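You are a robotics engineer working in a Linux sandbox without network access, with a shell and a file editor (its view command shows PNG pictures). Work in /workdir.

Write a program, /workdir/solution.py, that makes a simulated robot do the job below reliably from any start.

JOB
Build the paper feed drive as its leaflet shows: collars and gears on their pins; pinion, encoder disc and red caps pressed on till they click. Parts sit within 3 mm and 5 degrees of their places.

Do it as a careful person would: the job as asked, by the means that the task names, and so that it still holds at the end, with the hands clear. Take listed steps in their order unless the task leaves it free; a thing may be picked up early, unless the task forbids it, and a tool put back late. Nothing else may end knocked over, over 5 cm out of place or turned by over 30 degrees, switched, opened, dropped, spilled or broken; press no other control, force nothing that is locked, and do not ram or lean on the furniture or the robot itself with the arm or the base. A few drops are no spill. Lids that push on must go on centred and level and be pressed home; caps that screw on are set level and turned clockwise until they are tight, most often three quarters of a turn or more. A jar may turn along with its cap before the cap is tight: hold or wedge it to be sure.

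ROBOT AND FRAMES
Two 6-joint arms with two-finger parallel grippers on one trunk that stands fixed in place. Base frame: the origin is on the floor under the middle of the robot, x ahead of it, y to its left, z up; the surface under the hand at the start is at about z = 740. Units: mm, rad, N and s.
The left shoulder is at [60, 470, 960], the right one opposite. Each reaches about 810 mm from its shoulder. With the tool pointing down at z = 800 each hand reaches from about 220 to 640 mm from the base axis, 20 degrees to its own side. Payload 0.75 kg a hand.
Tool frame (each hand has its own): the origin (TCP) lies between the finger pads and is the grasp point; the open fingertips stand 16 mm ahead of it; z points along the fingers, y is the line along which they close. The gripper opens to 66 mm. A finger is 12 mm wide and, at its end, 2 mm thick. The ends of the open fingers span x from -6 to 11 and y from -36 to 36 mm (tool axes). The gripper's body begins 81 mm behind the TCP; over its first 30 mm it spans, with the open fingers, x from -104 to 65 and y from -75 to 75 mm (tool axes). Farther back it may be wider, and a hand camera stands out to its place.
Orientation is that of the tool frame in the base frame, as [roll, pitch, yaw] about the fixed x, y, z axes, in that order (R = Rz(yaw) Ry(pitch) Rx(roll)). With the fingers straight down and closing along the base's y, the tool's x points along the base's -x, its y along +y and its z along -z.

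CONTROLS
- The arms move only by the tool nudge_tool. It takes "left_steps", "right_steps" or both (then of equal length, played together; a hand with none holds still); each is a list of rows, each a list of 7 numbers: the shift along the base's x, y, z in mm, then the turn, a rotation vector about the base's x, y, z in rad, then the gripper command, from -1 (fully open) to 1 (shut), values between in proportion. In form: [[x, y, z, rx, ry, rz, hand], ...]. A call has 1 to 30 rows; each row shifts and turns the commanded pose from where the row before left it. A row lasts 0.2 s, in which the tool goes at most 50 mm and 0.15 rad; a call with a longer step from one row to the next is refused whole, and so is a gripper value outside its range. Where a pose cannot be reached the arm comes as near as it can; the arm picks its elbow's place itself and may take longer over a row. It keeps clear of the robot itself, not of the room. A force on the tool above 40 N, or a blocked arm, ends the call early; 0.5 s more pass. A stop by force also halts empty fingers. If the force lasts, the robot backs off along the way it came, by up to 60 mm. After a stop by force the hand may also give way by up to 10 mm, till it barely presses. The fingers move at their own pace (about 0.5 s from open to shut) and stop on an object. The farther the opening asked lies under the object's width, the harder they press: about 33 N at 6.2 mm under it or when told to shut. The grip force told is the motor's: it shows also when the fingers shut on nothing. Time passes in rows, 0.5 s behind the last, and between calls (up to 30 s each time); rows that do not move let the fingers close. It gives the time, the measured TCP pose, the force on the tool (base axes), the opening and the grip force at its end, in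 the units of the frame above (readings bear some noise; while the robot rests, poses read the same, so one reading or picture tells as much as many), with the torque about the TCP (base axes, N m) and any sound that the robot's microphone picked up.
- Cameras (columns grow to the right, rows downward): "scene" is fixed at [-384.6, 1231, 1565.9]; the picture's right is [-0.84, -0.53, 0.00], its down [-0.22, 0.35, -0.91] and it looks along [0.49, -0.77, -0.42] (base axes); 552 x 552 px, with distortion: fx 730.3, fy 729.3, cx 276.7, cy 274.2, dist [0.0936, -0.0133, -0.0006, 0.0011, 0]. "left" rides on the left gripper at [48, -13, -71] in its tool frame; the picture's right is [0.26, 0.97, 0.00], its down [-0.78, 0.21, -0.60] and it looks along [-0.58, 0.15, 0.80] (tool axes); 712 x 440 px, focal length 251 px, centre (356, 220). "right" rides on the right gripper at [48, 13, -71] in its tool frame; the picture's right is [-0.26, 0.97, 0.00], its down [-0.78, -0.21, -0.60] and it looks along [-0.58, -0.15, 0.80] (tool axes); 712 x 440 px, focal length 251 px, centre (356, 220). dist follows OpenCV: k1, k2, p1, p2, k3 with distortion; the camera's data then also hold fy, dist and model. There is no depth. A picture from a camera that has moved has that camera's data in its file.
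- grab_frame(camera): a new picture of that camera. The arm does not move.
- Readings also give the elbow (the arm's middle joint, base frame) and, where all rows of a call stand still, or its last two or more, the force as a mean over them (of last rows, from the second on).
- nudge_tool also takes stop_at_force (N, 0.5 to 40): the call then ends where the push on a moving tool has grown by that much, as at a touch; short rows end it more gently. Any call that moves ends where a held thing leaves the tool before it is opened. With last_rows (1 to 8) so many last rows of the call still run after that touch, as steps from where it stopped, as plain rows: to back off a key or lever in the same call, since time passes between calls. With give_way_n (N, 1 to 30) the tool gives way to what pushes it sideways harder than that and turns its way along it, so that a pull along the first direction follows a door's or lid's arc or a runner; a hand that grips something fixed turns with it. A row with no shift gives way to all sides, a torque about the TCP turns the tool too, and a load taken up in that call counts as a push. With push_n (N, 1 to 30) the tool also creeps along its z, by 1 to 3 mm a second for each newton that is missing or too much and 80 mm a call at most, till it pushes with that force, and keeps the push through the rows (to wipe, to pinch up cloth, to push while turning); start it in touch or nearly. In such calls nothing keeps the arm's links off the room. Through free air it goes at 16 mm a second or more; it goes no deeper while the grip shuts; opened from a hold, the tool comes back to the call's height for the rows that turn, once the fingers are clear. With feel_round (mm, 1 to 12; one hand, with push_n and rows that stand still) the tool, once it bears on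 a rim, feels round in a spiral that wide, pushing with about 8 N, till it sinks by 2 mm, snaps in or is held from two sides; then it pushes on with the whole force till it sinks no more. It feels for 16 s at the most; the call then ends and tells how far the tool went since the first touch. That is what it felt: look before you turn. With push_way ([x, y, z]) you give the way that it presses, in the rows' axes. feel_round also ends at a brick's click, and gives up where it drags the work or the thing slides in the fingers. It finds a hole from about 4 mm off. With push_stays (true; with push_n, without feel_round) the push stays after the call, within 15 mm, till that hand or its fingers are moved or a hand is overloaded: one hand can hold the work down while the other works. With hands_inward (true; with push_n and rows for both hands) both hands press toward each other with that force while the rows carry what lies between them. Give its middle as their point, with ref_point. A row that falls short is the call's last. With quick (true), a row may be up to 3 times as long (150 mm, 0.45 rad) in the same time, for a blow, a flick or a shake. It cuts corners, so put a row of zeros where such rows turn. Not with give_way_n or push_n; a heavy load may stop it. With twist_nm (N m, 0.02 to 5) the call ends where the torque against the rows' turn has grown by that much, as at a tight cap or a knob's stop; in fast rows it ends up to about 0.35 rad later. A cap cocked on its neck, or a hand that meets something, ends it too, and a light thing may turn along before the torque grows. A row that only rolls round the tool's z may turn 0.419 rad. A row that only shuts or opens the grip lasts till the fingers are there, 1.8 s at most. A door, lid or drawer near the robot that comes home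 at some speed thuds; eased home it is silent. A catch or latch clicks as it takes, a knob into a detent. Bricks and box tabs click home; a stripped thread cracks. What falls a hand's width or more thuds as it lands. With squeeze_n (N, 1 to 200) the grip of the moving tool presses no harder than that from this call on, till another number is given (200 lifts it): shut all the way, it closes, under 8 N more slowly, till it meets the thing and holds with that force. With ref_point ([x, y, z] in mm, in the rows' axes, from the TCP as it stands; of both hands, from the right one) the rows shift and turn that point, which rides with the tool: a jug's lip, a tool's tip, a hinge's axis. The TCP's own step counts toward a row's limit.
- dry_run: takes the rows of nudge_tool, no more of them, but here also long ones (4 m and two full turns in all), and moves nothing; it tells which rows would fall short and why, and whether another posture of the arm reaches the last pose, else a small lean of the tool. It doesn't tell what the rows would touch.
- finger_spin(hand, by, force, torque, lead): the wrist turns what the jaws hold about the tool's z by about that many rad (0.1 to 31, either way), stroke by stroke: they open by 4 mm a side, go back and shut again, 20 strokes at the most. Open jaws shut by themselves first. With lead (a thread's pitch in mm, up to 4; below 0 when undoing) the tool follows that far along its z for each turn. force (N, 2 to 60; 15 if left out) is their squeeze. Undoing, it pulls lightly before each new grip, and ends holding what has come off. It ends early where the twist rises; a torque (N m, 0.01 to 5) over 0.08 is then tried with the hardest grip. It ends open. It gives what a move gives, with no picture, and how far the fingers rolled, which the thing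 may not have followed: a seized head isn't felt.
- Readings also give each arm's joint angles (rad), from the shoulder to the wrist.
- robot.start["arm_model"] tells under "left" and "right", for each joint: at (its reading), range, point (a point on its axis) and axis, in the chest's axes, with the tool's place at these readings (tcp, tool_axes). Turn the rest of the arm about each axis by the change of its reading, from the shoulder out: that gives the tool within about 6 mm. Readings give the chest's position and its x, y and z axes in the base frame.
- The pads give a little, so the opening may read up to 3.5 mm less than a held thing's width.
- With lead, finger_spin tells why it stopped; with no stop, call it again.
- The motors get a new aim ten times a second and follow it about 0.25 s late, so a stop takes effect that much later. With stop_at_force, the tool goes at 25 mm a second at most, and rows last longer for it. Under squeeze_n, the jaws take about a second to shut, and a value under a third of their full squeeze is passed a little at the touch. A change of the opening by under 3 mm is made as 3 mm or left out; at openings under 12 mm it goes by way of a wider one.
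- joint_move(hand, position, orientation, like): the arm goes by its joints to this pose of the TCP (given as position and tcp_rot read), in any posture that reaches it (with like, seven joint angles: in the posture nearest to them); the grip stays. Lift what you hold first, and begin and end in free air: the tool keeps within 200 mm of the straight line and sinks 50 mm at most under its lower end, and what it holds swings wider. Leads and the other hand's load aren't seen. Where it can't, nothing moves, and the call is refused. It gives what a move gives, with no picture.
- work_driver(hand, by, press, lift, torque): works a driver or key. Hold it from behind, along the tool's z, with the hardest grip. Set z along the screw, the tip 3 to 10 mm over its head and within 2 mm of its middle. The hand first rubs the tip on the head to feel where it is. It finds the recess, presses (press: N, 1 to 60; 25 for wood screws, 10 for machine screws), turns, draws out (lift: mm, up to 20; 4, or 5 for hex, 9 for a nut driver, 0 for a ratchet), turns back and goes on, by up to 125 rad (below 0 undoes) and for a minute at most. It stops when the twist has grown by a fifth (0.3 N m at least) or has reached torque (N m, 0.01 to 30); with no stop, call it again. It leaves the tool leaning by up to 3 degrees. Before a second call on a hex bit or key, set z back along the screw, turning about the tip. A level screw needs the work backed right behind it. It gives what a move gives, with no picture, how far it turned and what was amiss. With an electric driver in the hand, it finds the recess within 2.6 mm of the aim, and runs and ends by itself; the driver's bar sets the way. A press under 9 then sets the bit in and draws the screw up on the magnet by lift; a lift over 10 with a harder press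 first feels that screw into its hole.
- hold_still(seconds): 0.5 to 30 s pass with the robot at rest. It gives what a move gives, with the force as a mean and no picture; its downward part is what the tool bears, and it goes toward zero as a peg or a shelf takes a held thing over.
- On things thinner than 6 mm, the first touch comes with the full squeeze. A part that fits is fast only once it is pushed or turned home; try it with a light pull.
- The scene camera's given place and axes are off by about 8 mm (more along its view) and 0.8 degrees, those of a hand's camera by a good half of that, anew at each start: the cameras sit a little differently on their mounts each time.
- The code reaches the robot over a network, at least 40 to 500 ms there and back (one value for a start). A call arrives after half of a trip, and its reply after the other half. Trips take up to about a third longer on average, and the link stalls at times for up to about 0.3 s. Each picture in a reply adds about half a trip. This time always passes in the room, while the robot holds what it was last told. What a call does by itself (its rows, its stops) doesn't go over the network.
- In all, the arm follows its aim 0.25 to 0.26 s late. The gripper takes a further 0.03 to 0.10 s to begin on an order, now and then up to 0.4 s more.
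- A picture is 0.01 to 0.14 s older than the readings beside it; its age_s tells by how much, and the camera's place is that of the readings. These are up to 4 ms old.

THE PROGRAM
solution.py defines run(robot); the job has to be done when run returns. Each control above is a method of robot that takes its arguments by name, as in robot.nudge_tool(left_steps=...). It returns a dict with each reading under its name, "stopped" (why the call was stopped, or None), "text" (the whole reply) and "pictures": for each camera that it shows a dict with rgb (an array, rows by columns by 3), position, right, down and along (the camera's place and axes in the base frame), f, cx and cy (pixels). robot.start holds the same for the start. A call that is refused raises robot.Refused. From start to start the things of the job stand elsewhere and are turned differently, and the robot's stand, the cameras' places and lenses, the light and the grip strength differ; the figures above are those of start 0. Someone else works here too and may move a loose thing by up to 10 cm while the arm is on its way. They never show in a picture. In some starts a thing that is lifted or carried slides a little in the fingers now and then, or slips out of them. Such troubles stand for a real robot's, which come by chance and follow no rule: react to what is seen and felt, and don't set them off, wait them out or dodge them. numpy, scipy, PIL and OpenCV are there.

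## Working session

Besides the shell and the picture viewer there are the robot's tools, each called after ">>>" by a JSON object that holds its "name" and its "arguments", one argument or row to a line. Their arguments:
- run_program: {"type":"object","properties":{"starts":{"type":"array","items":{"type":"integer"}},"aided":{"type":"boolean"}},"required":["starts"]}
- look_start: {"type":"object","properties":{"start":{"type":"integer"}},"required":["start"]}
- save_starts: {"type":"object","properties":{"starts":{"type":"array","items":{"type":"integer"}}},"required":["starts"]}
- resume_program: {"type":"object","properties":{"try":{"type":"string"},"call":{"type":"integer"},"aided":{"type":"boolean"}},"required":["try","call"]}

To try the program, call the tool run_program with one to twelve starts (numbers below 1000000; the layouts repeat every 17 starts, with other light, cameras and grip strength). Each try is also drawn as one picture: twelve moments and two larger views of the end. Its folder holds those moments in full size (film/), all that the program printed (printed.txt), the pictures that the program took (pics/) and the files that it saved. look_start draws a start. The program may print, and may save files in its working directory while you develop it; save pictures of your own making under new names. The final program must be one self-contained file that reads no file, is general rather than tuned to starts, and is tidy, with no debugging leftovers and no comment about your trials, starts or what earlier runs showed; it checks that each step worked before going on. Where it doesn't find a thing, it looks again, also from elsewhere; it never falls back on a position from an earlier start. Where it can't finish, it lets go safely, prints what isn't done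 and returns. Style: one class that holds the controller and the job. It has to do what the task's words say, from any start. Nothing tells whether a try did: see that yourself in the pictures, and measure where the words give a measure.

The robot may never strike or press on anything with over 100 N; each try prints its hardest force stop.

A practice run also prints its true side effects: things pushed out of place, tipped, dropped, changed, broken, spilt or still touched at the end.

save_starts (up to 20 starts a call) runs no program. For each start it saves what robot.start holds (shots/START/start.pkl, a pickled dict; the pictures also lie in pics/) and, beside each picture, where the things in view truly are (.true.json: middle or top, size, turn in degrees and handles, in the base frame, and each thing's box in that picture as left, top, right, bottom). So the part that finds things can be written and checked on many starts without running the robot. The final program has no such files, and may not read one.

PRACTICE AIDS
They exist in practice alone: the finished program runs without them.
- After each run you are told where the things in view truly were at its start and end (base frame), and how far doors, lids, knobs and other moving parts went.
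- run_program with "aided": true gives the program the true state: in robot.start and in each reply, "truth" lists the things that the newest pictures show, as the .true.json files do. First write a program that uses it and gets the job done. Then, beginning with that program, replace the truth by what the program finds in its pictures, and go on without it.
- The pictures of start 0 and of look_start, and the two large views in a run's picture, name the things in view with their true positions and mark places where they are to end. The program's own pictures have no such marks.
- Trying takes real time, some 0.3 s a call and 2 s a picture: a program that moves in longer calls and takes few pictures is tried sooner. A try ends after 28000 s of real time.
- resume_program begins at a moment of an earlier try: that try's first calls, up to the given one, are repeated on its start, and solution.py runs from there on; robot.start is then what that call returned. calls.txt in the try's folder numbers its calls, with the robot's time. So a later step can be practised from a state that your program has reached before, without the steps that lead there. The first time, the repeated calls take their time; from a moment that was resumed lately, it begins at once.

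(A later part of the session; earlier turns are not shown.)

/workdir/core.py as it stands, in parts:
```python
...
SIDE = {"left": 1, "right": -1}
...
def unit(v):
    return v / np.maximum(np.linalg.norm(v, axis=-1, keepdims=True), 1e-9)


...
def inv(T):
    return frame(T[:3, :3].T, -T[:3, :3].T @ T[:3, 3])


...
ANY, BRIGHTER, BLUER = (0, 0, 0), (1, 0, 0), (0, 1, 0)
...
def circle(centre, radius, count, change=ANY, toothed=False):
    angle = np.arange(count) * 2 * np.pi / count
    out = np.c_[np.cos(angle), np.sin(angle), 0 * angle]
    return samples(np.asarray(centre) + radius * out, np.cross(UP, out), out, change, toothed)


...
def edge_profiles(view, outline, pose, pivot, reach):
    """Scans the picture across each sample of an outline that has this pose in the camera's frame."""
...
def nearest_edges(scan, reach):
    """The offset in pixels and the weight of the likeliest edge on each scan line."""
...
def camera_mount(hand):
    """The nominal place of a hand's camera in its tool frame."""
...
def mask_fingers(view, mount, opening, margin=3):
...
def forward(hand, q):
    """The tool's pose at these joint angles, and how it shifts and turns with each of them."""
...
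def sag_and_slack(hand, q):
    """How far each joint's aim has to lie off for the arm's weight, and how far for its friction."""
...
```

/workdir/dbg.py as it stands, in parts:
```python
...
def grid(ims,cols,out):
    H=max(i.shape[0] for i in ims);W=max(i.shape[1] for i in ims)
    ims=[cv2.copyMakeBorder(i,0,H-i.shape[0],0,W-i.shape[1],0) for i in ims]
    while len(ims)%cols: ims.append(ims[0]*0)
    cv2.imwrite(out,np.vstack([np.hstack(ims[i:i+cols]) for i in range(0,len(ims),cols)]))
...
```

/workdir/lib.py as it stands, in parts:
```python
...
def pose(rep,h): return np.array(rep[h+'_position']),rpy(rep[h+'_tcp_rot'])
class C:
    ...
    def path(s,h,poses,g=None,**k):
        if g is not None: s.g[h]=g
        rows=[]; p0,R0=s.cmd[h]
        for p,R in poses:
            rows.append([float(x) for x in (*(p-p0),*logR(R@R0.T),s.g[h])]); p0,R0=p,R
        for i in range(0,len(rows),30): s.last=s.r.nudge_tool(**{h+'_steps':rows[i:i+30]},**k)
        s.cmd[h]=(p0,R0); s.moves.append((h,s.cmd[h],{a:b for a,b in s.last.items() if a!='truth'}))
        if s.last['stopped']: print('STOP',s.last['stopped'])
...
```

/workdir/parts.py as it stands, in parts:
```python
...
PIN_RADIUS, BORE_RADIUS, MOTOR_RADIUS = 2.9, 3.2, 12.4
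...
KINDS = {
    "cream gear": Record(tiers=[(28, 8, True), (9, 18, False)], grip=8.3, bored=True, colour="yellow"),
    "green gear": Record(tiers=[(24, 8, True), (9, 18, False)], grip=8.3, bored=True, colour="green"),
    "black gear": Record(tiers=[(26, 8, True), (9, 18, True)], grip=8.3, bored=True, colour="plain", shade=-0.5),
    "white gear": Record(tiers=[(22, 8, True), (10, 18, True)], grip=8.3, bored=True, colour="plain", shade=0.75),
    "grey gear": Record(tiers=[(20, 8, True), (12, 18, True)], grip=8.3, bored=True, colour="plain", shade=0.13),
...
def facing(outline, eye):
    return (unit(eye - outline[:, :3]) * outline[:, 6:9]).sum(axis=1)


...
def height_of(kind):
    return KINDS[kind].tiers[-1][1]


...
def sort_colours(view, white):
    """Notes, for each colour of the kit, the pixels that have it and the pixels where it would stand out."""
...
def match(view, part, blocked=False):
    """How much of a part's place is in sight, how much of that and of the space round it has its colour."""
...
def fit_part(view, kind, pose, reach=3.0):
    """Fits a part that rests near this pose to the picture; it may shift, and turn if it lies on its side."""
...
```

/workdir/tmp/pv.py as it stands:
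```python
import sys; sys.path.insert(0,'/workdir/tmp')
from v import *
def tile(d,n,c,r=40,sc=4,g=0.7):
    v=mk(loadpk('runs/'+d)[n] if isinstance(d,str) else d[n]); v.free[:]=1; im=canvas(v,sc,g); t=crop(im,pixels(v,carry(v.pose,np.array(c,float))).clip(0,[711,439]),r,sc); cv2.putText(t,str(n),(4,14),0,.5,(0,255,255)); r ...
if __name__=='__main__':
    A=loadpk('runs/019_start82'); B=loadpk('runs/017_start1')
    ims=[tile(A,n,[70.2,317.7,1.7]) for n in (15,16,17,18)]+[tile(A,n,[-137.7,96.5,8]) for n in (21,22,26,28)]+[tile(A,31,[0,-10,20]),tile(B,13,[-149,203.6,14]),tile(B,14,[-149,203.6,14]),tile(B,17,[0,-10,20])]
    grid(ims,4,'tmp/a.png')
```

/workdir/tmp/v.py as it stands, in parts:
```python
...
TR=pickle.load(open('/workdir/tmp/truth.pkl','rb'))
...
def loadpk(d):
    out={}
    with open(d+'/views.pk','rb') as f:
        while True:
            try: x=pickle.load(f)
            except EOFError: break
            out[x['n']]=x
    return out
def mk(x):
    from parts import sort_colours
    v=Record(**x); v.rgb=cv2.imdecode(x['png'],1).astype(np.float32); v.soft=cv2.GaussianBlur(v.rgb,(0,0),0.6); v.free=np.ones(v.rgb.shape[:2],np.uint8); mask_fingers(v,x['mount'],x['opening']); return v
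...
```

View /workdir/tmp/a.png

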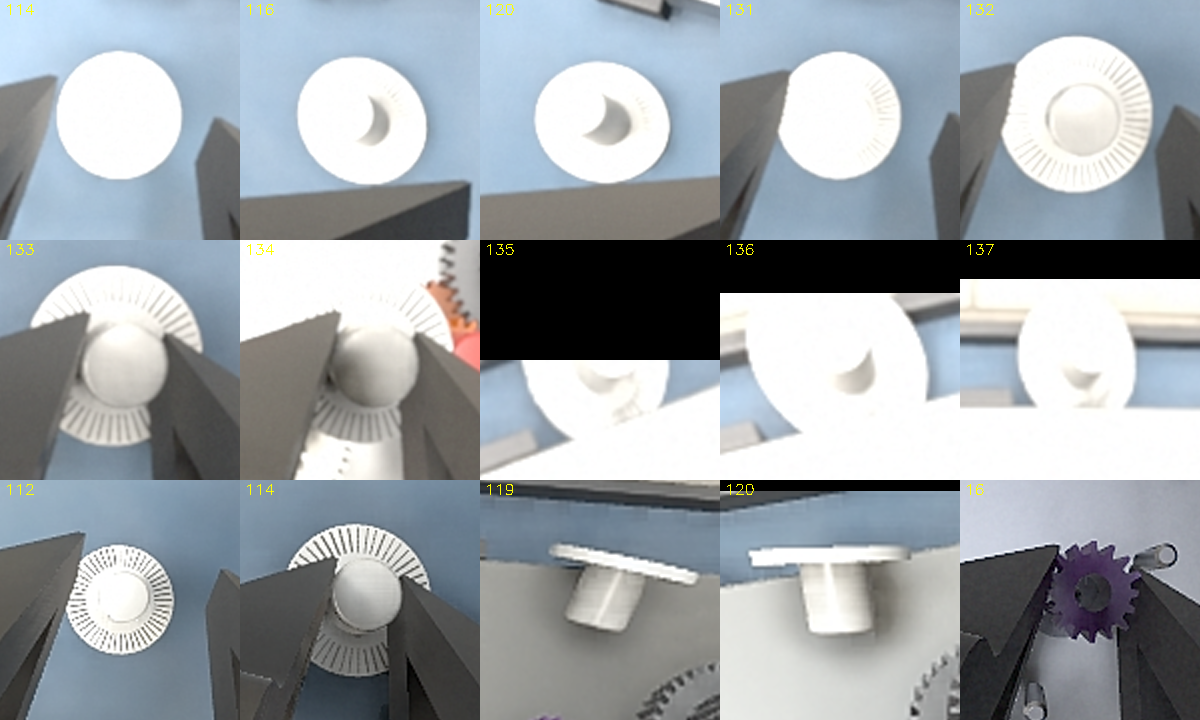

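```bash
cd /workdir && cat > tmp/slid2.py <<'E'
import sys,re; sys.path.insert(0,'/workdir/tmp')
from pv import *
np.set_printoptions(precision=1,suppress=True)
for d in sorted(glob.glob('runs/'+sys.argv[1]+'*')):
    A=loadpk(d); st=int(d.split('start')[1]); o=TR[st%17][0]; n=0; kind=None
    for l in open(d+'/out.txt'):
        m=re.match(r'\s+look#(\d+)',l)
        if m: n=int(m.group(1))
        if l.startswith('PLAN'): kind=' '.join(l.split()[2:4])
        if 'SLID' in l:
            x=A[n]; T=inv(x['pose'])@inv(x['mount']); c=[(np.linalg.norm(np.array(t['centre'])-np.r_[o[:2],746]-T[:3,3]),t) for t in x['truth'] if t['name']==kind]
            e,t=min(c,key=lambda a:a[0]) if c else (99,None)
            f=re.findall(r'-?\d+\.?\d*',l)
            print(st,n,kind[:9],'carried' if x['load'] else 'grip',f[1],f[7],'d',f[8:11],'tilt',f[12],'true',t['tilt'] if e<30 else '?')
E
python3 tmp/slid2.py 023 | tr -d "',"; grep -A32 "PLAN.*green" runs/023_start102/out.txt | grep -v "  miss" | cut -c1-150
```

```text
100 15 motor pin grip 0.68 0.77 d [1.09 -0.57 1.94] tilt -2.51 true 0
100 25 orange ge grip 0.66 0.81 d [-0.1 0.36 -1.44] tilt 0.72 true 0
100 30 white gea grip 0.62 0.77 d [-0.1 0.2 -2.21] tilt -0.54 true 0
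100 55 grey gear grip 0.57 0.71 d [-0.13 -0.78 -2.32] tilt -0.9 true 0
100 61 black gea carried 0.55 0.65 d [0.07 0.64 -3.22] tilt 0.78 true 0
100 97 retaining carried 0.73 0.98 d [-0.32 0.04 2.14] tilt 0.27 true ?
100 106 encoder d grip 0.73 0.83 d [-0.4 -0.29 1.82] tilt 0.06 true 2
100 107 encoder d carried 0.47 0.64 d [-0.58 -0.4 -1.93] tilt -1.74 true 1
101 16 motor pin grip 0.76 0.89 d [-0.08 -0.28 -1.45] tilt 0.03 true 0
101 26 white gea grip 0.61 0.78 d [-0.44 0.54 -1.84] tilt -0.1 true 0
101 47 tall coll carried 0.86 0.94 d [0. 0.13 0.89] tilt -0.31 true 0
101 61 black gea grip 0.47 0.57 d [0.27 -0.6 -2.38] tilt -0.57 true 0
101 71 cream gea grip 0.57 0.74 d [0.07 -0.04 -1.84] tilt 0.57 true 0
101 76 retaining grip 0.76 0.85 d [0.07 -0.64 3.21] tilt 0.23 true ?
101 81 retaining grip 0.61 0.75 d [0.16 0.4 1.32] tilt 0.17 true 3
101 97 retaining carried 0.64 0.86 d [-0.51 0.55 2.19] tilt 0.29 true 2
101 98 retaining carried 0.85 0.97 d [-0.03 0.15 1.56] tilt 0.15 true 2
102 16 motor pin carried 0.55 0.76 d [0.3 0.6 2.71] tilt -2.43 true 1
102 61 grey gear grip 0.54 0.64 d [0.35 -0.28 -2.03] tilt 1.83 true 0
102 72 green gea carried 0.6 0.72 d [-0.38 -0.22 3.63] tilt 6.4 true 0
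102 75 green gea carried 0.64 0.72 d [0.29 0.21 -1.67] tilt -3.18 true 6
102 96 retaining grip 0.76 0.93 d [0.15 0.47 1.49] tilt 0.3 true 2
102 102 retaining carried 0.77 0.94 d [-0.35 -0.77 2.8] tilt -0.21 true ?
102 112 retaining carried 0.73 0.83 d [0.14 0.42 1.97] tilt 0.47 true 2
102 133 encoder d grip 0.5 0.69 d [-0.45 0.75 2.21] tilt -0.51 true 1
102 134 encoder d carried 0.38 0.49 d [-0.23 -0.1 -0.56] tilt -1.84 true 1
103 19 motor pin carried 0.68 0.8 d [-0.09 0.49 2.23] tilt 0.07 true 0
103 25 orange ge grip 0.61 0.75 d [0.11 0.92 -2.04] tilt -0.18 true 0
103 45 short col carried 0.86 0.94 d [0.03 -0.12 0.04] tilt -3. true 1
103 59 grey gear grip 0.53 0.65 d [-0.15 0.15 -2.76] tilt -0.33 true 1
103 64 black gea grip 0.49 0.67 d [0.36 0.16 -2.07] tilt 1.73 true 0
103 70 black gea carried 0.47 0.58 d [0.13 -0.28 -2.65] tilt 0.15 true 0
103 79 cream gea grip 0.65 0.73 d [-0.05 0.11 -1.21] tilt 0.13 true 0
103 95 retaining carried 0.86 0.97 d [-0.19 0.36 1.43] tilt 0.41 true 0
103 110 retaining carried 0.78 0.88 d [-0.13 0.65 2.08] tilt -0.08 true 3
103 114 encoder d grip 0.54 0.81 d [0.47 -0.67 2.75] tilt 0.11 true 1
104 16 motor pin carried 0.55 0.65 d [0.15 0.25 1.57] tilt -0.67 true 1
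104 58 grey gear grip 0.54 0.7 d [1.39 -0.08 -2.2] tilt -0.04 true 2
104 59 grey gear carried 0.44 0.55 d [-0.24 0.24 -1.21] tilt 2.8 true 0
104 63 black gea grip 0.58 0.68 d [0.2 -0. -0.82] tilt 2.05 true 0
104 69 black gea carried 0.49 0.65 d [0.32 -0.17 -3.42] tilt 0.34 true 0
104 75 green gea carried 0.6 0.72 d [-0.09 -0.65 2.53] tilt 1.07 true 0
104 80 cream gea carried 0.53 0.62 d [-0.15 -0.1 0.25] tilt 1.95 true 0
104 96 retaining carried 0.75 0.85 d [0.59 0.27 1.83] tilt 0.49 true ?
104 115 encoder d grip 0.64 0.79 d [-0.18 1.14 2.02] tilt 1.17 true 0
104 116 encoder d carried 0.37 0.47 d [-0.57 -0.35 -1.79] tilt -2.7 true 1
104 117 encoder d carried 0.37 0.51 d [0.37 0.13 0.27] tilt -3.96 true 5
105 26 motor pin carried 0.75 0.89 d [-0.04 0.35 1.67] tilt -0.39 true 0
105 30 orange ge grip 0.64 0.8 d [-0.88 0.99 2.33] tilt 2.71 true 0
105 38 white gea carried 0.61 0.71 d [0.09 0.2 -1.87] tilt 0.23 true 0
105 104 black gea carried 0.48 0.6 d [-0.02 0.36 -2.74] tilt 0.93 true 1
105 109 black gea carried 0.4 0.61 d [0.36 -0.44 -3.47] tilt 1.11 true 0
105 113 green gea grip 0.61 0.74 d [0.29 0.46 0.53] tilt 2.38 true 1
105 123 retaining grip 0.74 0.83 d [-0.46 1.2 1.85] tilt -0.94 true 1
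105 128 retaining grip 0.86 0.98 d [-0.31 0.72 1.97] tilt -1.33 true 3
105 134 retaining carried 0.72 0.84 d [0.2 0.36 1.98] tilt -1.09 true 4
105 139 retaining carried 0.86 0.96 d [0.54 0.29 -1.07] tilt 1.51 true ?
105 145 retaining grip 0.68 0.8 d [0.19 -0.7 2.4] tilt -1.03 true 3
105 152 retaining carried 0.68 0.95 d [-0.03 -0.59 2.66] tilt 0.15 true ?
105 156 retaining grip 0.81 0.98 d [-0.39 0.45 2.27] tilt -1.05 true ?
105 157 retaining carried 0.76 0.85 d [-0.03 -0.02 -0.31] tilt -0.11 true ?
106 17 motor pin carried 0.64 0.82 d [0.02 -0.43 3.32] tilt -0.34 true 0
106 22 orange ge carried 0.61 0.71 d [0.01 0.37 -1.14] tilt -0.42 true 1
106 63 grey gear grip 0.66 0.76 d [-0.25 0.64 -0.86] tilt 1.12 true 0
106 79 cream gea grip 0.7 0.81 d [-0.24 -0.89 -1.87] tilt 0.06 true 1
106 84 retaining grip 0.77 0.86 d [0.42 0.25 2.74] tilt -0.08 true 4
106 90 retaining carried 0.71 0.9 d [-0.5 -0.37 1.9] tilt -1.87 true ?
106 99 retaining grip 0.84 0.94 d [-0.57 0.85 3.04] tilt -0.59 true ?
106 105 retaining carried 0.85 0.95 d [0.12 -0.78 2.43] tilt 2.58 true 4
106 109 retaining grip 0.82 0.94 d [0.18 0.11 1.98] tilt 0.38 true 3
106 117 encoder d carried 0.43 0.56 d [0.04 -0.08 0.25] tilt -2.93 true 4
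107 16 motor pin carried 0.73 0.84 d [-1.22 0.26 1.43] tilt 10.26 true 1
PLAN t=462 green gear [ -9.36 -93.07  27.7 ] right 0.04 [   8.01 -272.29    9.  ] lean 0.47 [ 0.5   0.63  1.76 -0.68  0.53 -1.74] None 0.0 
   look#69 r 82 0.5 [ 0.68 -0.38  1.34] [-0.28 -0.12  0.35]
   look#70 r 78 0.31 [ 0.2  -0.06  0.28] [ 0.01 -0.04 -0.03]
      moved [ 0.68 -0.74  1.06] F [ 2.6  1.9 -1.9] load 
   look#71 r 78 0.46 [ 0.02  0.2  -0.01] [ 0.06 -0.02 -0.04]
    held 16.3 0.65 [-0.22  0.31  0.08] [ 0. -0.]  free 0.65 [ 0.06  0.2  -1.03] [ 0.58 -0.13] at [ 1.25 -0.21 13.75]
  thread green
   look#72 r 708 0.61 [-0.8   0.07 -1.43] [ 0.06  0.29 -0.27]
    SLID 16.3 0.6 [-0.03 -0.06  0.02] [ 0.03 -0.07]  free 0.72 [-0.38 -0.22  3.63] [0.09 6.4 ] at [ 2.19 -0.01 10.11]
      moved [1.57 1.05 7.62] F [-7.7 -6.6  3.3] load [ -8.27 -92.43  57.39]
      moved [ 0.11  0.17 -0.64] F [ 1.2  0.5 -1.8] load [ -9.87 -93.35  61.07]
   look#73 r 686 0.61 [ 0.12 -0.14 -0.4 ] [ 0.02  0.06 -0.08]
    held 16.3 0.64 [ 0.09 -0.04 -0.06] [-0.03 -0.02]  free 0.7 [ 0.62  0.18 -2.  ] [ 0.28 -4.12] at [ 2.23  0.03 10.21]
      moved [2.46 0.21 6.81] F [-0.2 -0.4  4.7] load [ -7.75 -93.59  56.6 ]
      moved [ 0.21 -0.29 -0.62] F [ 3.   2.  -1.6] load [-10.17 -94.18  61.09]
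   look#74 r 692 0.6 [ 0.1   0.1  -0.01] [ 0.02 -0.01  0.02]
    held 16.3 0.63 [ 0.08 -0.02 -0.02] [ 0.02 -0.1 ]  free 0.67 [ 0.55  0.27 -2.15] [ 0.06 -3.32] at [ 2.3   0.05 10.28]
      moved [0.44 0.2  5.99] F [-7.6 -5.   7.2] load [-10.03 -92.66  55.72]
      moved [0.57 0.74 0.13] F [ 4.9  5.9 -2.5] load [ -9.97 -92.11  61.83]
   look#75 r 685 0.6 [0.02 0.04 0.01] [ 0.01  0.03 -0.04]
    SLID 16.3 0.64 [-0.05  0.02 -0.03] [ 0.03 -0.08]  free 0.72 [ 0.29  0.21 -1.67] [ 0.53 -3.18] at [ 1.81 -0.19 11.95]
```

```bash
cd /workdir && cat > tmp/stat.py <<'E'
import sys,re,glob
from collections import defaultdict
S=defaultdict(list); T=defaultdict(list)
for d in sorted(g for p in sys.argv[1:] for g in glob.glob('runs/'+p+'*')):
    st=d.split('start')[1]; kind=None; tries=0; q3=0; top=False; on=False; relays=0; pushes=0; done=False
    for l in open(d+'/out.txt'):
        if l.startswith('PLAN'): kind=' '.join(l.split()[2:4]); tries=0; top=False; done=False; relays+= ' None ' not in l
        if l.startswith('  thread '): on=True; tries=0
        if on and (' held ' in l or 'SLID' in l): tries+=1
        if l.startswith('  threaded'): on=False; q3=float(l.replace('[',' ').split()[3]); T[kind].append(tries)
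        if 'TOPPRESS' in l: top=True
        if 'pushed' in l and l.strip().endswith('True') and not done: S[kind].append(f"{l.split()[1]}{'T'*top}({q3:.1f})"); done=True
        if 'stopped' in l and 'EVENT' in l: print('  STOP',st,kind,q3)
    print(st,'relays',relays,end='; ')
print()
for k,v in S.items(): print('click',k,' '.join(v))
for k,v in T.items(): print('tries',k,''.join(map(str,v)))
E
python3 tmp/stat.py 023; python3 - <<'E'
from core import *
np.set_printoptions(precision=1,suppress=True)
for q in ([0.86,1.1,0.71,-0.14,0.87,-2.82],[0.72,1.14,0.68,0.16,0.7,2.95],[0.59,1.04,0.91,0.28,0.83,2.5]):
    q=np.array(q); s,sl=sag_and_slack('left',q); J=forward('left',q)[1]; print((J@s)[:3],(J@s)[3:]*1000)
E
grep -B30 -A14 "no way was found" runs/023_start105/out.txt | grep -v "  miss" | cut -c1-170
```

```text
100 relays 0; 101 relays 1;   STOP 102 encoder disc 0.71
102 relays 2; 103 relays 1; 104 relays 2; 105 relays 3;   STOP 106 motor pinion 0.7
  STOP 106 encoder disc 1.02
  STOP 106 encoder disc 0.68
106 relays 2; 107 relays 0; 
click motor pinion 12(0.8) 12(1.0) 19(0.7) 16T(1.1) 19(0.7) 22(1.0) 22(0.7)
click retaining cap 7(1.4) 7(1.6) 12(1.6) 12(1.2) 7(1.6) 7(0.8) 12(1.7) 7(1.9) 12(1.9) 7(1.6) 7(1.6) 2.5(1.6) 7(0.7) 7(1.0) 7(1.1) 7(1.2) 12(1.5) 7(1.3) 12(1.0) 7(1.2) 2.5(1.2) 12(0.8) 7(0.8) 12(1.4) 12(0.8) 12(1.0) 7(1.0) 12(0.7) 7(1.0) 7(1.2) 7(0.8) 7(1.1) 7(0.7) 12(0.7) 2.5(0.7) 12(1.3) 12(1.0) 7(0.8) 7(0.7) 12(1.0) 7(1.1) 7(1.0)
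click encoder disc 22(1.5) 19(1.7) 16(1.0) 16(0.8) 22(1.0)
tries motor pinion 5111111
tries orange gear 1114131
tries white gear 1112412
tries short collar 11111111111112
tries tall collar 11111111111111
tries grey gear 1111111
tries black gear 2111111
tries green gear 1151211
tries cream gear 1111211
tries retaining cap 111111111131111111111111111111111121111111
tries encoder disc 1111213
[ 4.1 -4.7 19.4] [-25.4 -22.3  -0.4]
[ 4.8 -4.2 20.8] [-23.8 -26.5   0.7]
[ 5.6 -3.8 17.6] [-18.2 -26.2   0.7]
   look#64 l 402 0.64 [-0.15  0.65  0.07] [ 0.21 -0.04 -0.04]
    new tall collar [-146.62  277.83    8.99] up False 0.93 0.92
   look#65 l 479 0.64 [-0.23 -0.8   0.95] [-0.19 -0.19 -0.07]
    new short collar [-146.    285.83    4.5 ] up False 0.85 0.76
   look#66 l 512 0.65 [-0.24  0.28  0.05] [-0.   -0.    0.07]
   look#67 l 479 0.66 [-0.35 -0.05 -0.18] [ 0.02  0.01 -0.02]
   look#68 l 108 0.82 [-0.12  1.19 -1.4 ] [0.33 0.09 0.01]
    new tall collar [-146.89  277.87    8.98] up False 0.89 0.88
    new tall collar [-134.76  235.95    8.98] up False 0.86 0.84
   look#69 l 431 0.63 [-0.04 -0.99  0.77] [-0.25 -0.11 -0.06]
    new short collar [-143.95  283.23    6.8 ] LYING [-0.97  0.23  0.  ] False 0.67 0.54
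    new short collar [-133.    238.26    4.52] up False 0.91 0.9
   look#70 l 474 0.66 [-0.29  0.22  0.04] [0.01 0.01 0.1 ]
   look#71 l 518 0.67 [ 0.02 -0.11  0.24] [-0.02 -0.03 -0.02]
   look#72 l 388 0.68 [-0.16  0.05  0.05] [-0.01 -0.    0.1 ]
    new short collar [-133.88  238.03    4.52] up False 0.91 0.89
   look#73 l 501 0.67 [0.23 0.   0.2 ] [ 0.03 -0.08  0.02]
   look#74 l 477 0.65 [-0.17 -0.12 -0.22] [ 0.05  0.05 -0.08]
TROUBLE no way was found to take the tall collar to its pin
      moved [ 1.14 -0.15  0.83] F [ 4.3 -3.8 -2. ] load 
ADVANCE call 234
   look#75 l 69 0.8 [ 0.47 -0.83  1.52] [-0.24 -0.1  -0.06]
   look#76 l 228 0.62 [ 0.1  -0.51 -0.97] [-0.03  0.03 -0.12]
   look#77 l 441 0.67 [ 0.05  0.5  -0.29] [0.12 0.06 0.06]
   look#78 l 61 0.82 [-0.12 -1.21  0.71] [-0.24 -0.08 -0.21]
   look#79 l 273 0.64 [-0.36 -0.19 -0.69] [ 0.01  0.05 -0.07]
```

```bash
cd /workdir && cat > tmp/c1.py <<'E'
import sys; sys.path.insert(0,'/workdir/tmp')
from pv import *
A=loadpk('runs/023_start105')
ims=[tile(A,n,[-141,258,8],r=60,sc=2) for n in range(64,79)]
grid(ims,5,'tmp/a.png')
E
python3 tmp/c1.py; grep -E "PLAN|TROUBLE|GONE" runs/023_start105/out.txt | cut -c1-150 | head -40
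```

```text
PLAN t=90 motor pinion [  0.07 -10.05   9.7 ] left 0.44 [ 64.96 241.67   8.99] lean 0.47 [ 0.33  0.84  1.32 -0.41  0.61 -2.31] None 0.0 
PLAN t=137 orange gear [-11.14 -34.03   9.7 ] left 0.49 [-141.08 -203.35    9.  ] lean 0.63 [ 1.04  1.14  0.78 -0.24  0.63 -2.75] None 0.0 
PLAN t=194 white gear [-12.75  17.72   9.7 ] right 0.02 [  29.89 -184.85    9.  ] lean 0.47 [ 0.67  1.06  0.89 -0.33  0.82 -2.39] [-105.1  -48.     0.
PLAN t=226 white gear [-12.75  17.72   9.7 ] left 0.16 [-104.69  -47.84    9.  ] lean 0.47 [ 0.9   0.85  1.32 -0.41  0.62 -2.31] None 0.0 
PLAN t=264 short collar [ 5.52 49.33  9.7 ] left 0.34 [-76.83 216.19   4.49] lean 0.33 [ 0.47  0.58  1.84 -0.43  0.51 -2.1 ] None 0.0 
PLAN t=296 short collar [  3.11 -58.74   9.7 ] left 0.65 [-71.82 282.02   4.48] lean 0.56 [ 0.49  0.74  1.6  -0.65  1.02 -0.98] None 0.0 
TROUBLE no way was found to take the tall collar to its pin
PLAN t=495 tall collar [ -9.36 -93.07   9.7 ] left 0.22 [-135.87  235.21    8.97] lean 0.63 [ 0.64  0.49  2.2  -1.43  0.52 -0.85] None 0.0 
PLAN t=529 tall collar [-7.24 84.64  9.7 ] left 0.07 [-147.9   277.36    8.98] lean 0.47 [ 0.52  0.43  2.2  -1.    0.5  -1.17] None 0.0 
PLAN t=564 grey gear [  3.11 -58.74  18.7 ] left 0.32 [-108.87  161.82    8.99] lean 0.56 [ 0.7   0.57  1.95 -1.05  0.51 -1.31] None 0.0 
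PLAN t=596 black gear [ 5.52 49.33 18.7 ] right 0.06 [ -54.93 -190.76    9.01] lean 0.47 [ 0.75  0.8   1.4  -0.46  0.58 -2.21] [-105.1  -48.     0. ] 
PLAN t=626 black gear [ 5.52 49.33 18.7 ] left 0.2 [-105.18  -49.04    9.  ] lean 0.47 [ 0.9   0.85  1.31 -0.41  0.62 -2.3 ] None 0.0 
PLAN t=663 green gear [ -9.36 -93.07  27.7 ] right 0.24 [  14.56 -264.96    9.01] lean 0.56 [ 0.6   0.83  1.38 -0.62  0.53 -2.06] None 0.0 
PLAN t=703 cream gear [-7.24 84.64 27.7 ] left 0.16 [ 24.16 180.22   8.99] lean 0.47 [ 0.46  0.79  1.44 -0.46  0.56 -2.24] None 0.0 
PLAN t=742 retaining cap [-11.14 -34.03  28.7 ] left 0.13 [-147.24  -35.36    6.  ] lean 0.47 [ 0.97  0.77  1.49 -0.55  0.59 -2.02] None 0.0 
PLAN t=773 retaining cap [-12.75  17.72  28.7 ] left 0.16 [-45.51 232.74   5.99] lean 0.47 [ 0.47  0.63  1.78 -0.74  0.54 -1.67] None 0.0 
PLAN t=807 retaining cap [ 5.52 49.33 37.7 ] left 0.47 [-155.41  200.82    5.99] lean 0.18 [ 0.53  0.46  2.03 -0.18  0.5  -2.48] None 0.0 
PLAN t=838 retaining cap [  3.11 -58.74  37.7 ] right 1.16 [-115.29 -257.8     5.99] lean 0.63 [ 0.84  0.65  1.85 -1.17  0.55 -1.17] None 0.0 
PLAN t=891 retaining cap [ -9.36 -93.07  46.7 ] right 0.41 [ -96.21 -307.5     6.  ] lean 0.56 [ 0.72  0.98  1.09 -0.45  1.45 -0.75] None 0.0 
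    GONE retaining cap [ -96.26 -306.82    6.01]
TROUBLE the retaining cap is no longer where it was
PLAN t=908 retaining cap [ -9.36 -93.07  46.7 ] right 0.22 [ -95.34 -215.61    5.98] lean 0.56 [ 0.84  0.73  1.62 -0.86  0.59 -1.54] None 0.0 
PLAN t=957 retaining cap [-7.24 84.64 46.7 ] right 0.7 [  62.78 -334.18   -0.01] lean 0.47 [0.21 1.07 0.9  0.5  1.03 1.84] [-145.1    0.     0. ] 0.0 
PLAN t=1001 retaining cap [-7.24 84.64 46.7 ] left 0.31 [-143.5     1.45    6.  ] lean 0.47 [ 0.92  0.71  1.62 -0.61  0.54 -1.94] None 0.0 
PLAN t=1043 encoder disc [  0.07 -10.05  27.7 ] left 0.2 [-141.19   51.08    7.01] lean 0.47 [ 0.88  0.65  1.73 -0.71  0.56 -1.7 ] None 0.0 
```

View /workdir/tmp/a.png

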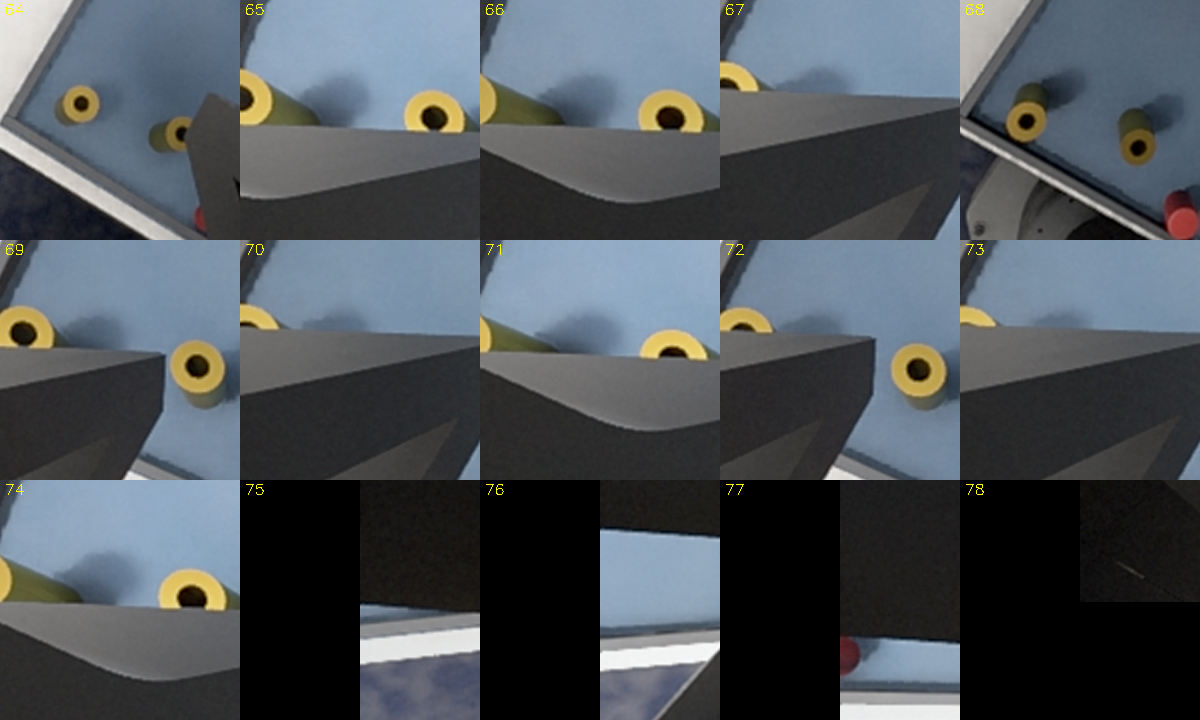

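```bash
cd /workdir && python3 - <<'E'
from core import *
for hand in SIDE:
  for op in (66,40,20,10):
    v=Record(f=251.,centre=np.array([355.5,219.5]),free=np.ones((440,712),np.uint8)); mask_fingers(v,camera_mount(hand),op)
    print(hand,op,[ (round(((np.flatnonzero(v.free[:,int(356+251*s)]==0).tolist() or [440])[0]-220)/251,2)) for s in (-1.2,-1,-.85,-.6,-.3,0,.3,.6,.85,1,1.2)])
E
```

```text
left 66 [-0.24, -0.25, -0.27, -0.29, 0.88, 0.88, 0.88, -0.01, 0.13, 0.21, 0.29]
left 40 [-0.2, -0.17, -0.17, -0.21, -0.26, 0.88, -0.14, 0.04, 0.19, 0.24, 0.31]
left 20 [-0.03, -0.1, -0.12, -0.11, -0.19, 0.88, -0.1, 0.1, 0.21, 0.26, 0.37]
left 10 [0.12, 0.02, -0.06, -0.09, -0.15, 0.88, -0.07, 0.13, 0.22, 0.29, 0.48]
right 66 [0.29, 0.21, 0.13, -0.01, 0.88, 0.88, 0.88, -0.29, -0.27, -0.25, -0.24]
right 40 [0.31, 0.24, 0.19, 0.04, -0.14, 0.88, -0.26, -0.21, -0.17, -0.17, -0.2]
right 20 [0.37, 0.26, 0.21, 0.1, -0.1, 0.88, -0.19, -0.11, -0.12, -0.1, -0.03]
right 10 [0.48, 0.29, 0.22, 0.13, -0.07, 0.88, -0.15, -0.09, -0.06, 0.02, 0.12]
```

```bash
cd /workdir && cat > tmp/slid3.py <<'E'
import sys,re,glob
import numpy as np
for d in sorted(g for p in sys.argv[1:] for g in glob.glob('runs/'+p+'*')):
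    n=0; first=True; op0=0
    for l in open(d+'/out.txt'):
        m=re.match(r'\s+look#(\d+)',l)
        if m: n=int(m.group(1))
        if l.startswith('PLAN'): kind=' '.join(l.split()[2:4]); first=True
        if l.startswith(('    held','    SLID')):
            f=[float(x) for x in re.findall(r'-?\d+\.?\d*',l)]
            if first: op0=f[0]
            elif max(abs(f[2]),abs(f[3]))>0.75 or abs(f[0]-op0)>0.45 or f[1]<0.4: print(d[-3:],n,kind,op0,l.strip()[:110])
            first=False
        if 'GONE' in l: print(d[-3:],l.strip())
E
python3 tmp/slid3.py 023
```

```text
102 134 encoder disc 12.9 SLID 12.8 0.38 [-0.2   0.02  0.03] [-0.06 -0.08]  free 0.49 [-0.23 -0.1  -0.56] [ 0.02 -1.84] at [ 3.   -0.26 
103 115 encoder disc 12.9 held 12.9 0.39 [-0.08 -0.02  0.01] [-0.04 -0.02]  free 0.36 [-0.15 -0.08 -0.27] [-0.07 -1.14] at [ 3.02 -0.1  
104 116 encoder disc 13.0 SLID 13.0 0.37 [-0.65 -0.26 -0.02] [-0.   -0.02]  free 0.47 [-0.57 -0.35 -1.79] [-0.14 -2.7 ] at [ 3.52  0.32 
104 117 encoder disc 13.0 SLID 13.0 0.37 [0.44 0.26 0.01] [-0.01 -0.06]  free 0.51 [0.37 0.13 0.27] [-0.28 -3.96] at [ 4.22  0.2  13.47]
105 GONE retaining cap [ -96.26 -306.82    6.01]
106 GONE cream gear [ 24.97 180.87   8.99]
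```

```bash
cd /workdir && cat tmp/plan.py; cat tmp/smoke.py | head -40; cat tmp/det.py | head -50
```

```text
import sys; sys.path.insert(0,'/workdir/tmp')
from v import *
from main import *
import time
R=pickle.load(open('tmp/det.pkl','rb'))
def make(L):
    o,th=TR[L]; s=Job.__new__(Job); s.fitted=[]; s.last_seen=None
    s.arms=[Record(hand=h,state=np.r_[np.zeros(6),o,0],away=True,doubt=1,load=None) for h in SIDE]
    s.loose=[Record(kind=t['name'],pose=frame(None,[t['centre'][0]-o[0],t['centre'][1]-o[1],t['foot_top_z'][0]-746 if not t['tilt'] else -6]),sure=True) for t in th if t['name'] in KINDS]
    for r in R:
        if r['st']%17==L and r['sure'] and r['kind']=='retaining cap' and all(np.linalg.norm(r['c']-middle_of(p))>10 for p in s.loose): s.loose.append(Record(kind=r['kind'],pose=r['pose'],sure=True))
    return s
if __name__=='__main__':
  for L in map(int,sys.argv[1:]):
    s=make(L); out=[]; t0=time.time()
    for kind,pin,level in LEAFLET:
        seat=np.array([*PINS[pin][:2],PLATE_TOP+level]); txt=''
        for k in range(3):
            try: p=s.plan(kind,seat)
            except RuntimeError: p=None
            if p is None: txt+='NONE' if any(q.kind==kind for q in s.loose) else '-'; break
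            txt+=f"{p.arm.hand[0]}{np.arccos(-p.pose[2,2])*100:.0f}:{p.cost:.1f}"
            for a in s.arms: a.away=a is not p.arm
            if p.spot is None: s.loose=[q for q in s.loose if q is not p.part]; break
            p.part.pose=frame(None,p.spot); txt+='>'
        s.fitted.append(Record(kind=kind,pose=frame(None,seat))); out.append(txt)
    print(L,TR[L][0][:2],f'{time.time()-t0:.0f}s',' '.join(out),flush=True)
import sys,os,pickle,runpy,symtable,builtins,numpy as np
src=open('/workdir/solution.py').read(); os.makedirs('/workdir/tmp/smoke',exist_ok=True); os.chdir('/workdir/tmp/smoke')
G=runpy.run_path('/workdir/solution.py')
def walk(t):
    for y in t.get_symbols():
        if y.is_global() and y.is_referenced() and y.get_name() not in G and not hasattr(builtins,y.get_name()): print('UNDEFINED',y.get_name(),'in',t.get_name())
    for c in t.get_children(): walk(c)
walk(symtable.symtable(src,'s','exec'))
class R:
    class Refused(Exception): pass
    start=pickle.load(open('/workdir/shots/0/start.pkl','rb'))
    def nudge_tool(s,**k): return {**s.start,'stopped':None,'text':'x'}
    def grab_frame(s,camera): return {'pictures':s.start['pictures']}
import time; t=time.time()
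class Stop(BaseException): pass
n=[0]; f=R.nudge_tool
def lim(s,**k):
    n[0]+=1
    if n[0]>25: raise Stop
    return f(s,**k)
R.nudge_tool=lim
try: G['run'](R())
except Stop: print('smoke ok')
import sys; sys.path.insert(0,'/workdir/tmp')
from v import *
from parts import *
import time
rows=[]; t0=time.time(); n=0
for f in sorted(glob.glob('runs/016_start*/views.pkl')):
    st=int(f.split('start')[1].split('/')[0]); V=load(f)
    for i,v in enumerate(V):
        if i and np.array_equal(v.rgb,V[i-1].rgb): continue
        m=mat_tone(v)
        if m is not None: white=m-[0,0.36,0]
        sort_colours(v,white); n+=1
        T=[(k,p,tl) for k,p,tl in truth_parts(v,st)]
        for p in new_parts(v,v.free<0):
            c=middle_of(p); d=[np.linalg.norm(c[:2]-t[1][:2]) for t in T]; j=int(np.argmin(d)) if T else None
            tk=T[j][0] if T and d[j]<12 else None
            alt=p.rival
            rows.append(dict(st=st,i=i,kind=p.kind,up=upright(p),c=c,tk=tk,tl=T[j][2] if tk else None,d=(c[:2]-T[j][1][:2]) if tk else None,score=p.score,sure=p.sure,sup=p.fit.support,alt=alt,**vars(p.match),pose=p.pose))
print((time.time()-t0)/n,'s per view')
pickle.dump(rows,open('tmp/det.pkl','wb'))
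```

```bash
cd /workdir && cat > tmp/rad.py <<'E'
import sys; sys.path.insert(0,'/workdir/tmp')
from pv import *
from collections import defaultdict
from scipy.optimize import least_squares
R=defaultdict(lambda: defaultdict(list))
for d in sorted(glob.glob('runs/023*')):
    A=loadpk(d); st=int(d.split('start')[1])
    for n,x in A.items():
        if x['load']: continue
        eye=inv(x['pose'])[:3,3]; v=None
        for k,P,sure in x['loose']:
            if not sure or P[2,2]<.99 or np.linalg.norm(eye-P[:3,3])>135 or unit(eye-P[:3,3])[2]<0.93: continue
            if v is None: v=mk(x); v.pose=x['pose']; sort_colours(v,x['white'])
            p=fit_part(v,k,P)
            if p.match.seen<.6 or p.match.fill<.6: continue
            feet=[0]+[t[1] for t in KINDS[k].tiers]
            rings=[(f'tier{i}',r-0.1*t,z,t) for i,(r,z,t) in enumerate(KINDS[k].tiers)]+([('bore',BORE_RADIUS,height_of(k),False)] if KINDS[k].bored else [])
            for name,r,z,t in rings:
                o=circle([0,0,z],r,60,ANY,t); o=o[(facing(o,inv(p.pose)[:3,:3]@eye+inv(p.pose)[:3,3])<0.12)|(name=='bore')]
                s=edge_profiles(v,o,v.pose@p.pose,np.zeros(3),3) if len(o)>20 else None
                if s is None or len(s.uv)<25: continue
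                off,w=nearest_edges(s,3); M=np.c_[s.slope[:,:2],np.linalg.norm(s.slope[:,:2],axis=1)]
                f=least_squares(lambda a:np.r_[(M@a-off)*w,a[:2]*2],[0,0,0],loss='cauchy',f_scale=.5); R[k,name][st].append(f.x[2])
for k in sorted(R): print(f'{k[0]:14s} {k[1]:6s}',' '.join(f'{np.median(a):5.2f}' for a in R[k].values()),' | %.2f'%np.median([np.median(a) for a in R[k].values()]))
E
python3 tmp/rad.py
```

```text
black gear     bore    0.10  0.13  0.13 -0.07  0.12  0.15  0.12  | 0.12
black gear     tier0  -0.39 -0.32 -0.20 -0.36 -0.38 -0.22  0.04  | -0.32
black gear     tier1  -0.51 -0.30 -0.04  0.04  0.03  0.12  0.09  | 0.03
cream gear     bore    0.13  0.03 -0.17 -0.03 -0.04  0.11  0.15  | 0.03
cream gear     tier0  -0.29 -0.42  0.05 -0.40 -0.14 -0.27 -0.29  | -0.29
cream gear     tier1   0.10 -0.01  0.08 -0.02  0.08  0.06  0.04  | 0.06
encoder disc   tier0   0.22  0.07  0.47  0.42  0.35  0.01  0.11  | 0.22
encoder disc   tier1  -0.16 -0.08  1.13  0.21  0.04  0.06 -0.09  | 0.04
green gear     bore    0.06  0.11  0.21 -0.16  0.14  0.16  0.15  | 0.14
green gear     tier0  -0.43 -0.30 -0.23 -0.50 -0.38 -0.31 -0.45  | -0.38
green gear     tier1   0.07  0.08  0.22  0.12  0.13  0.12  0.06  | 0.12
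grey gear      bore    0.12  0.12  0.01 -0.04 -0.05  0.09  0.16  | 0.09
grey gear      tier0  -0.49 -0.20 -0.39 -0.55 -0.42 -0.27 -0.22  | -0.39
grey gear      tier1   0.24 -0.36 -0.10  0.54 -0.20 -0.02 -0.08  | -0.08
motor pinion   bore    0.04 -0.03 -0.01 -0.11 -0.01  0.02  0.09  0.08  | 0.00
motor pinion   tier0   0.22 -0.24 -0.11 -0.23 -0.21 -0.25 -0.05 -0.27  | -0.22
orange gear    bore    0.03  0.08  0.13 -0.12  0.18  0.16  0.14  | 0.13
orange gear    tier0  -0.31 -0.24 -0.42 -0.30 -0.20  0.10 -0.27  | -0.27
orange gear    tier1  -0.10 -0.39 -0.09 -0.33 -0.06 -0.24 -0.13  | -0.13
retaining cap  tier0  -0.03  0.13  0.08  0.04  0.14  0.10  0.11  | 0.10
short collar   bore    0.11  0.06 -0.14 -0.09 -0.03  0.08  0.14  | 0.06
short collar   tier0  -0.02  0.11  0.32  0.02  0.12  0.00 -0.01  | 0.02
tall collar    bore    0.11  0.12  0.00 -0.10 -0.01  0.08  0.11  | 0.08
tall collar    tier0   0.06  0.01  0.08 -0.06  0.11 -0.05 -0.05  | 0.01
white gear     bore    0.06  0.08  0.14 -0.05  0.09  0.12  0.15  | 0.09
white gear     tier0  -0.23 -0.25 -0.19 -0.24 -0.31 -0.28 -0.23  | -0.24
white gear     tier1  -0.07 -0.18  0.18  0.12 -0.10  0.06 -0.11  | -0.07
```

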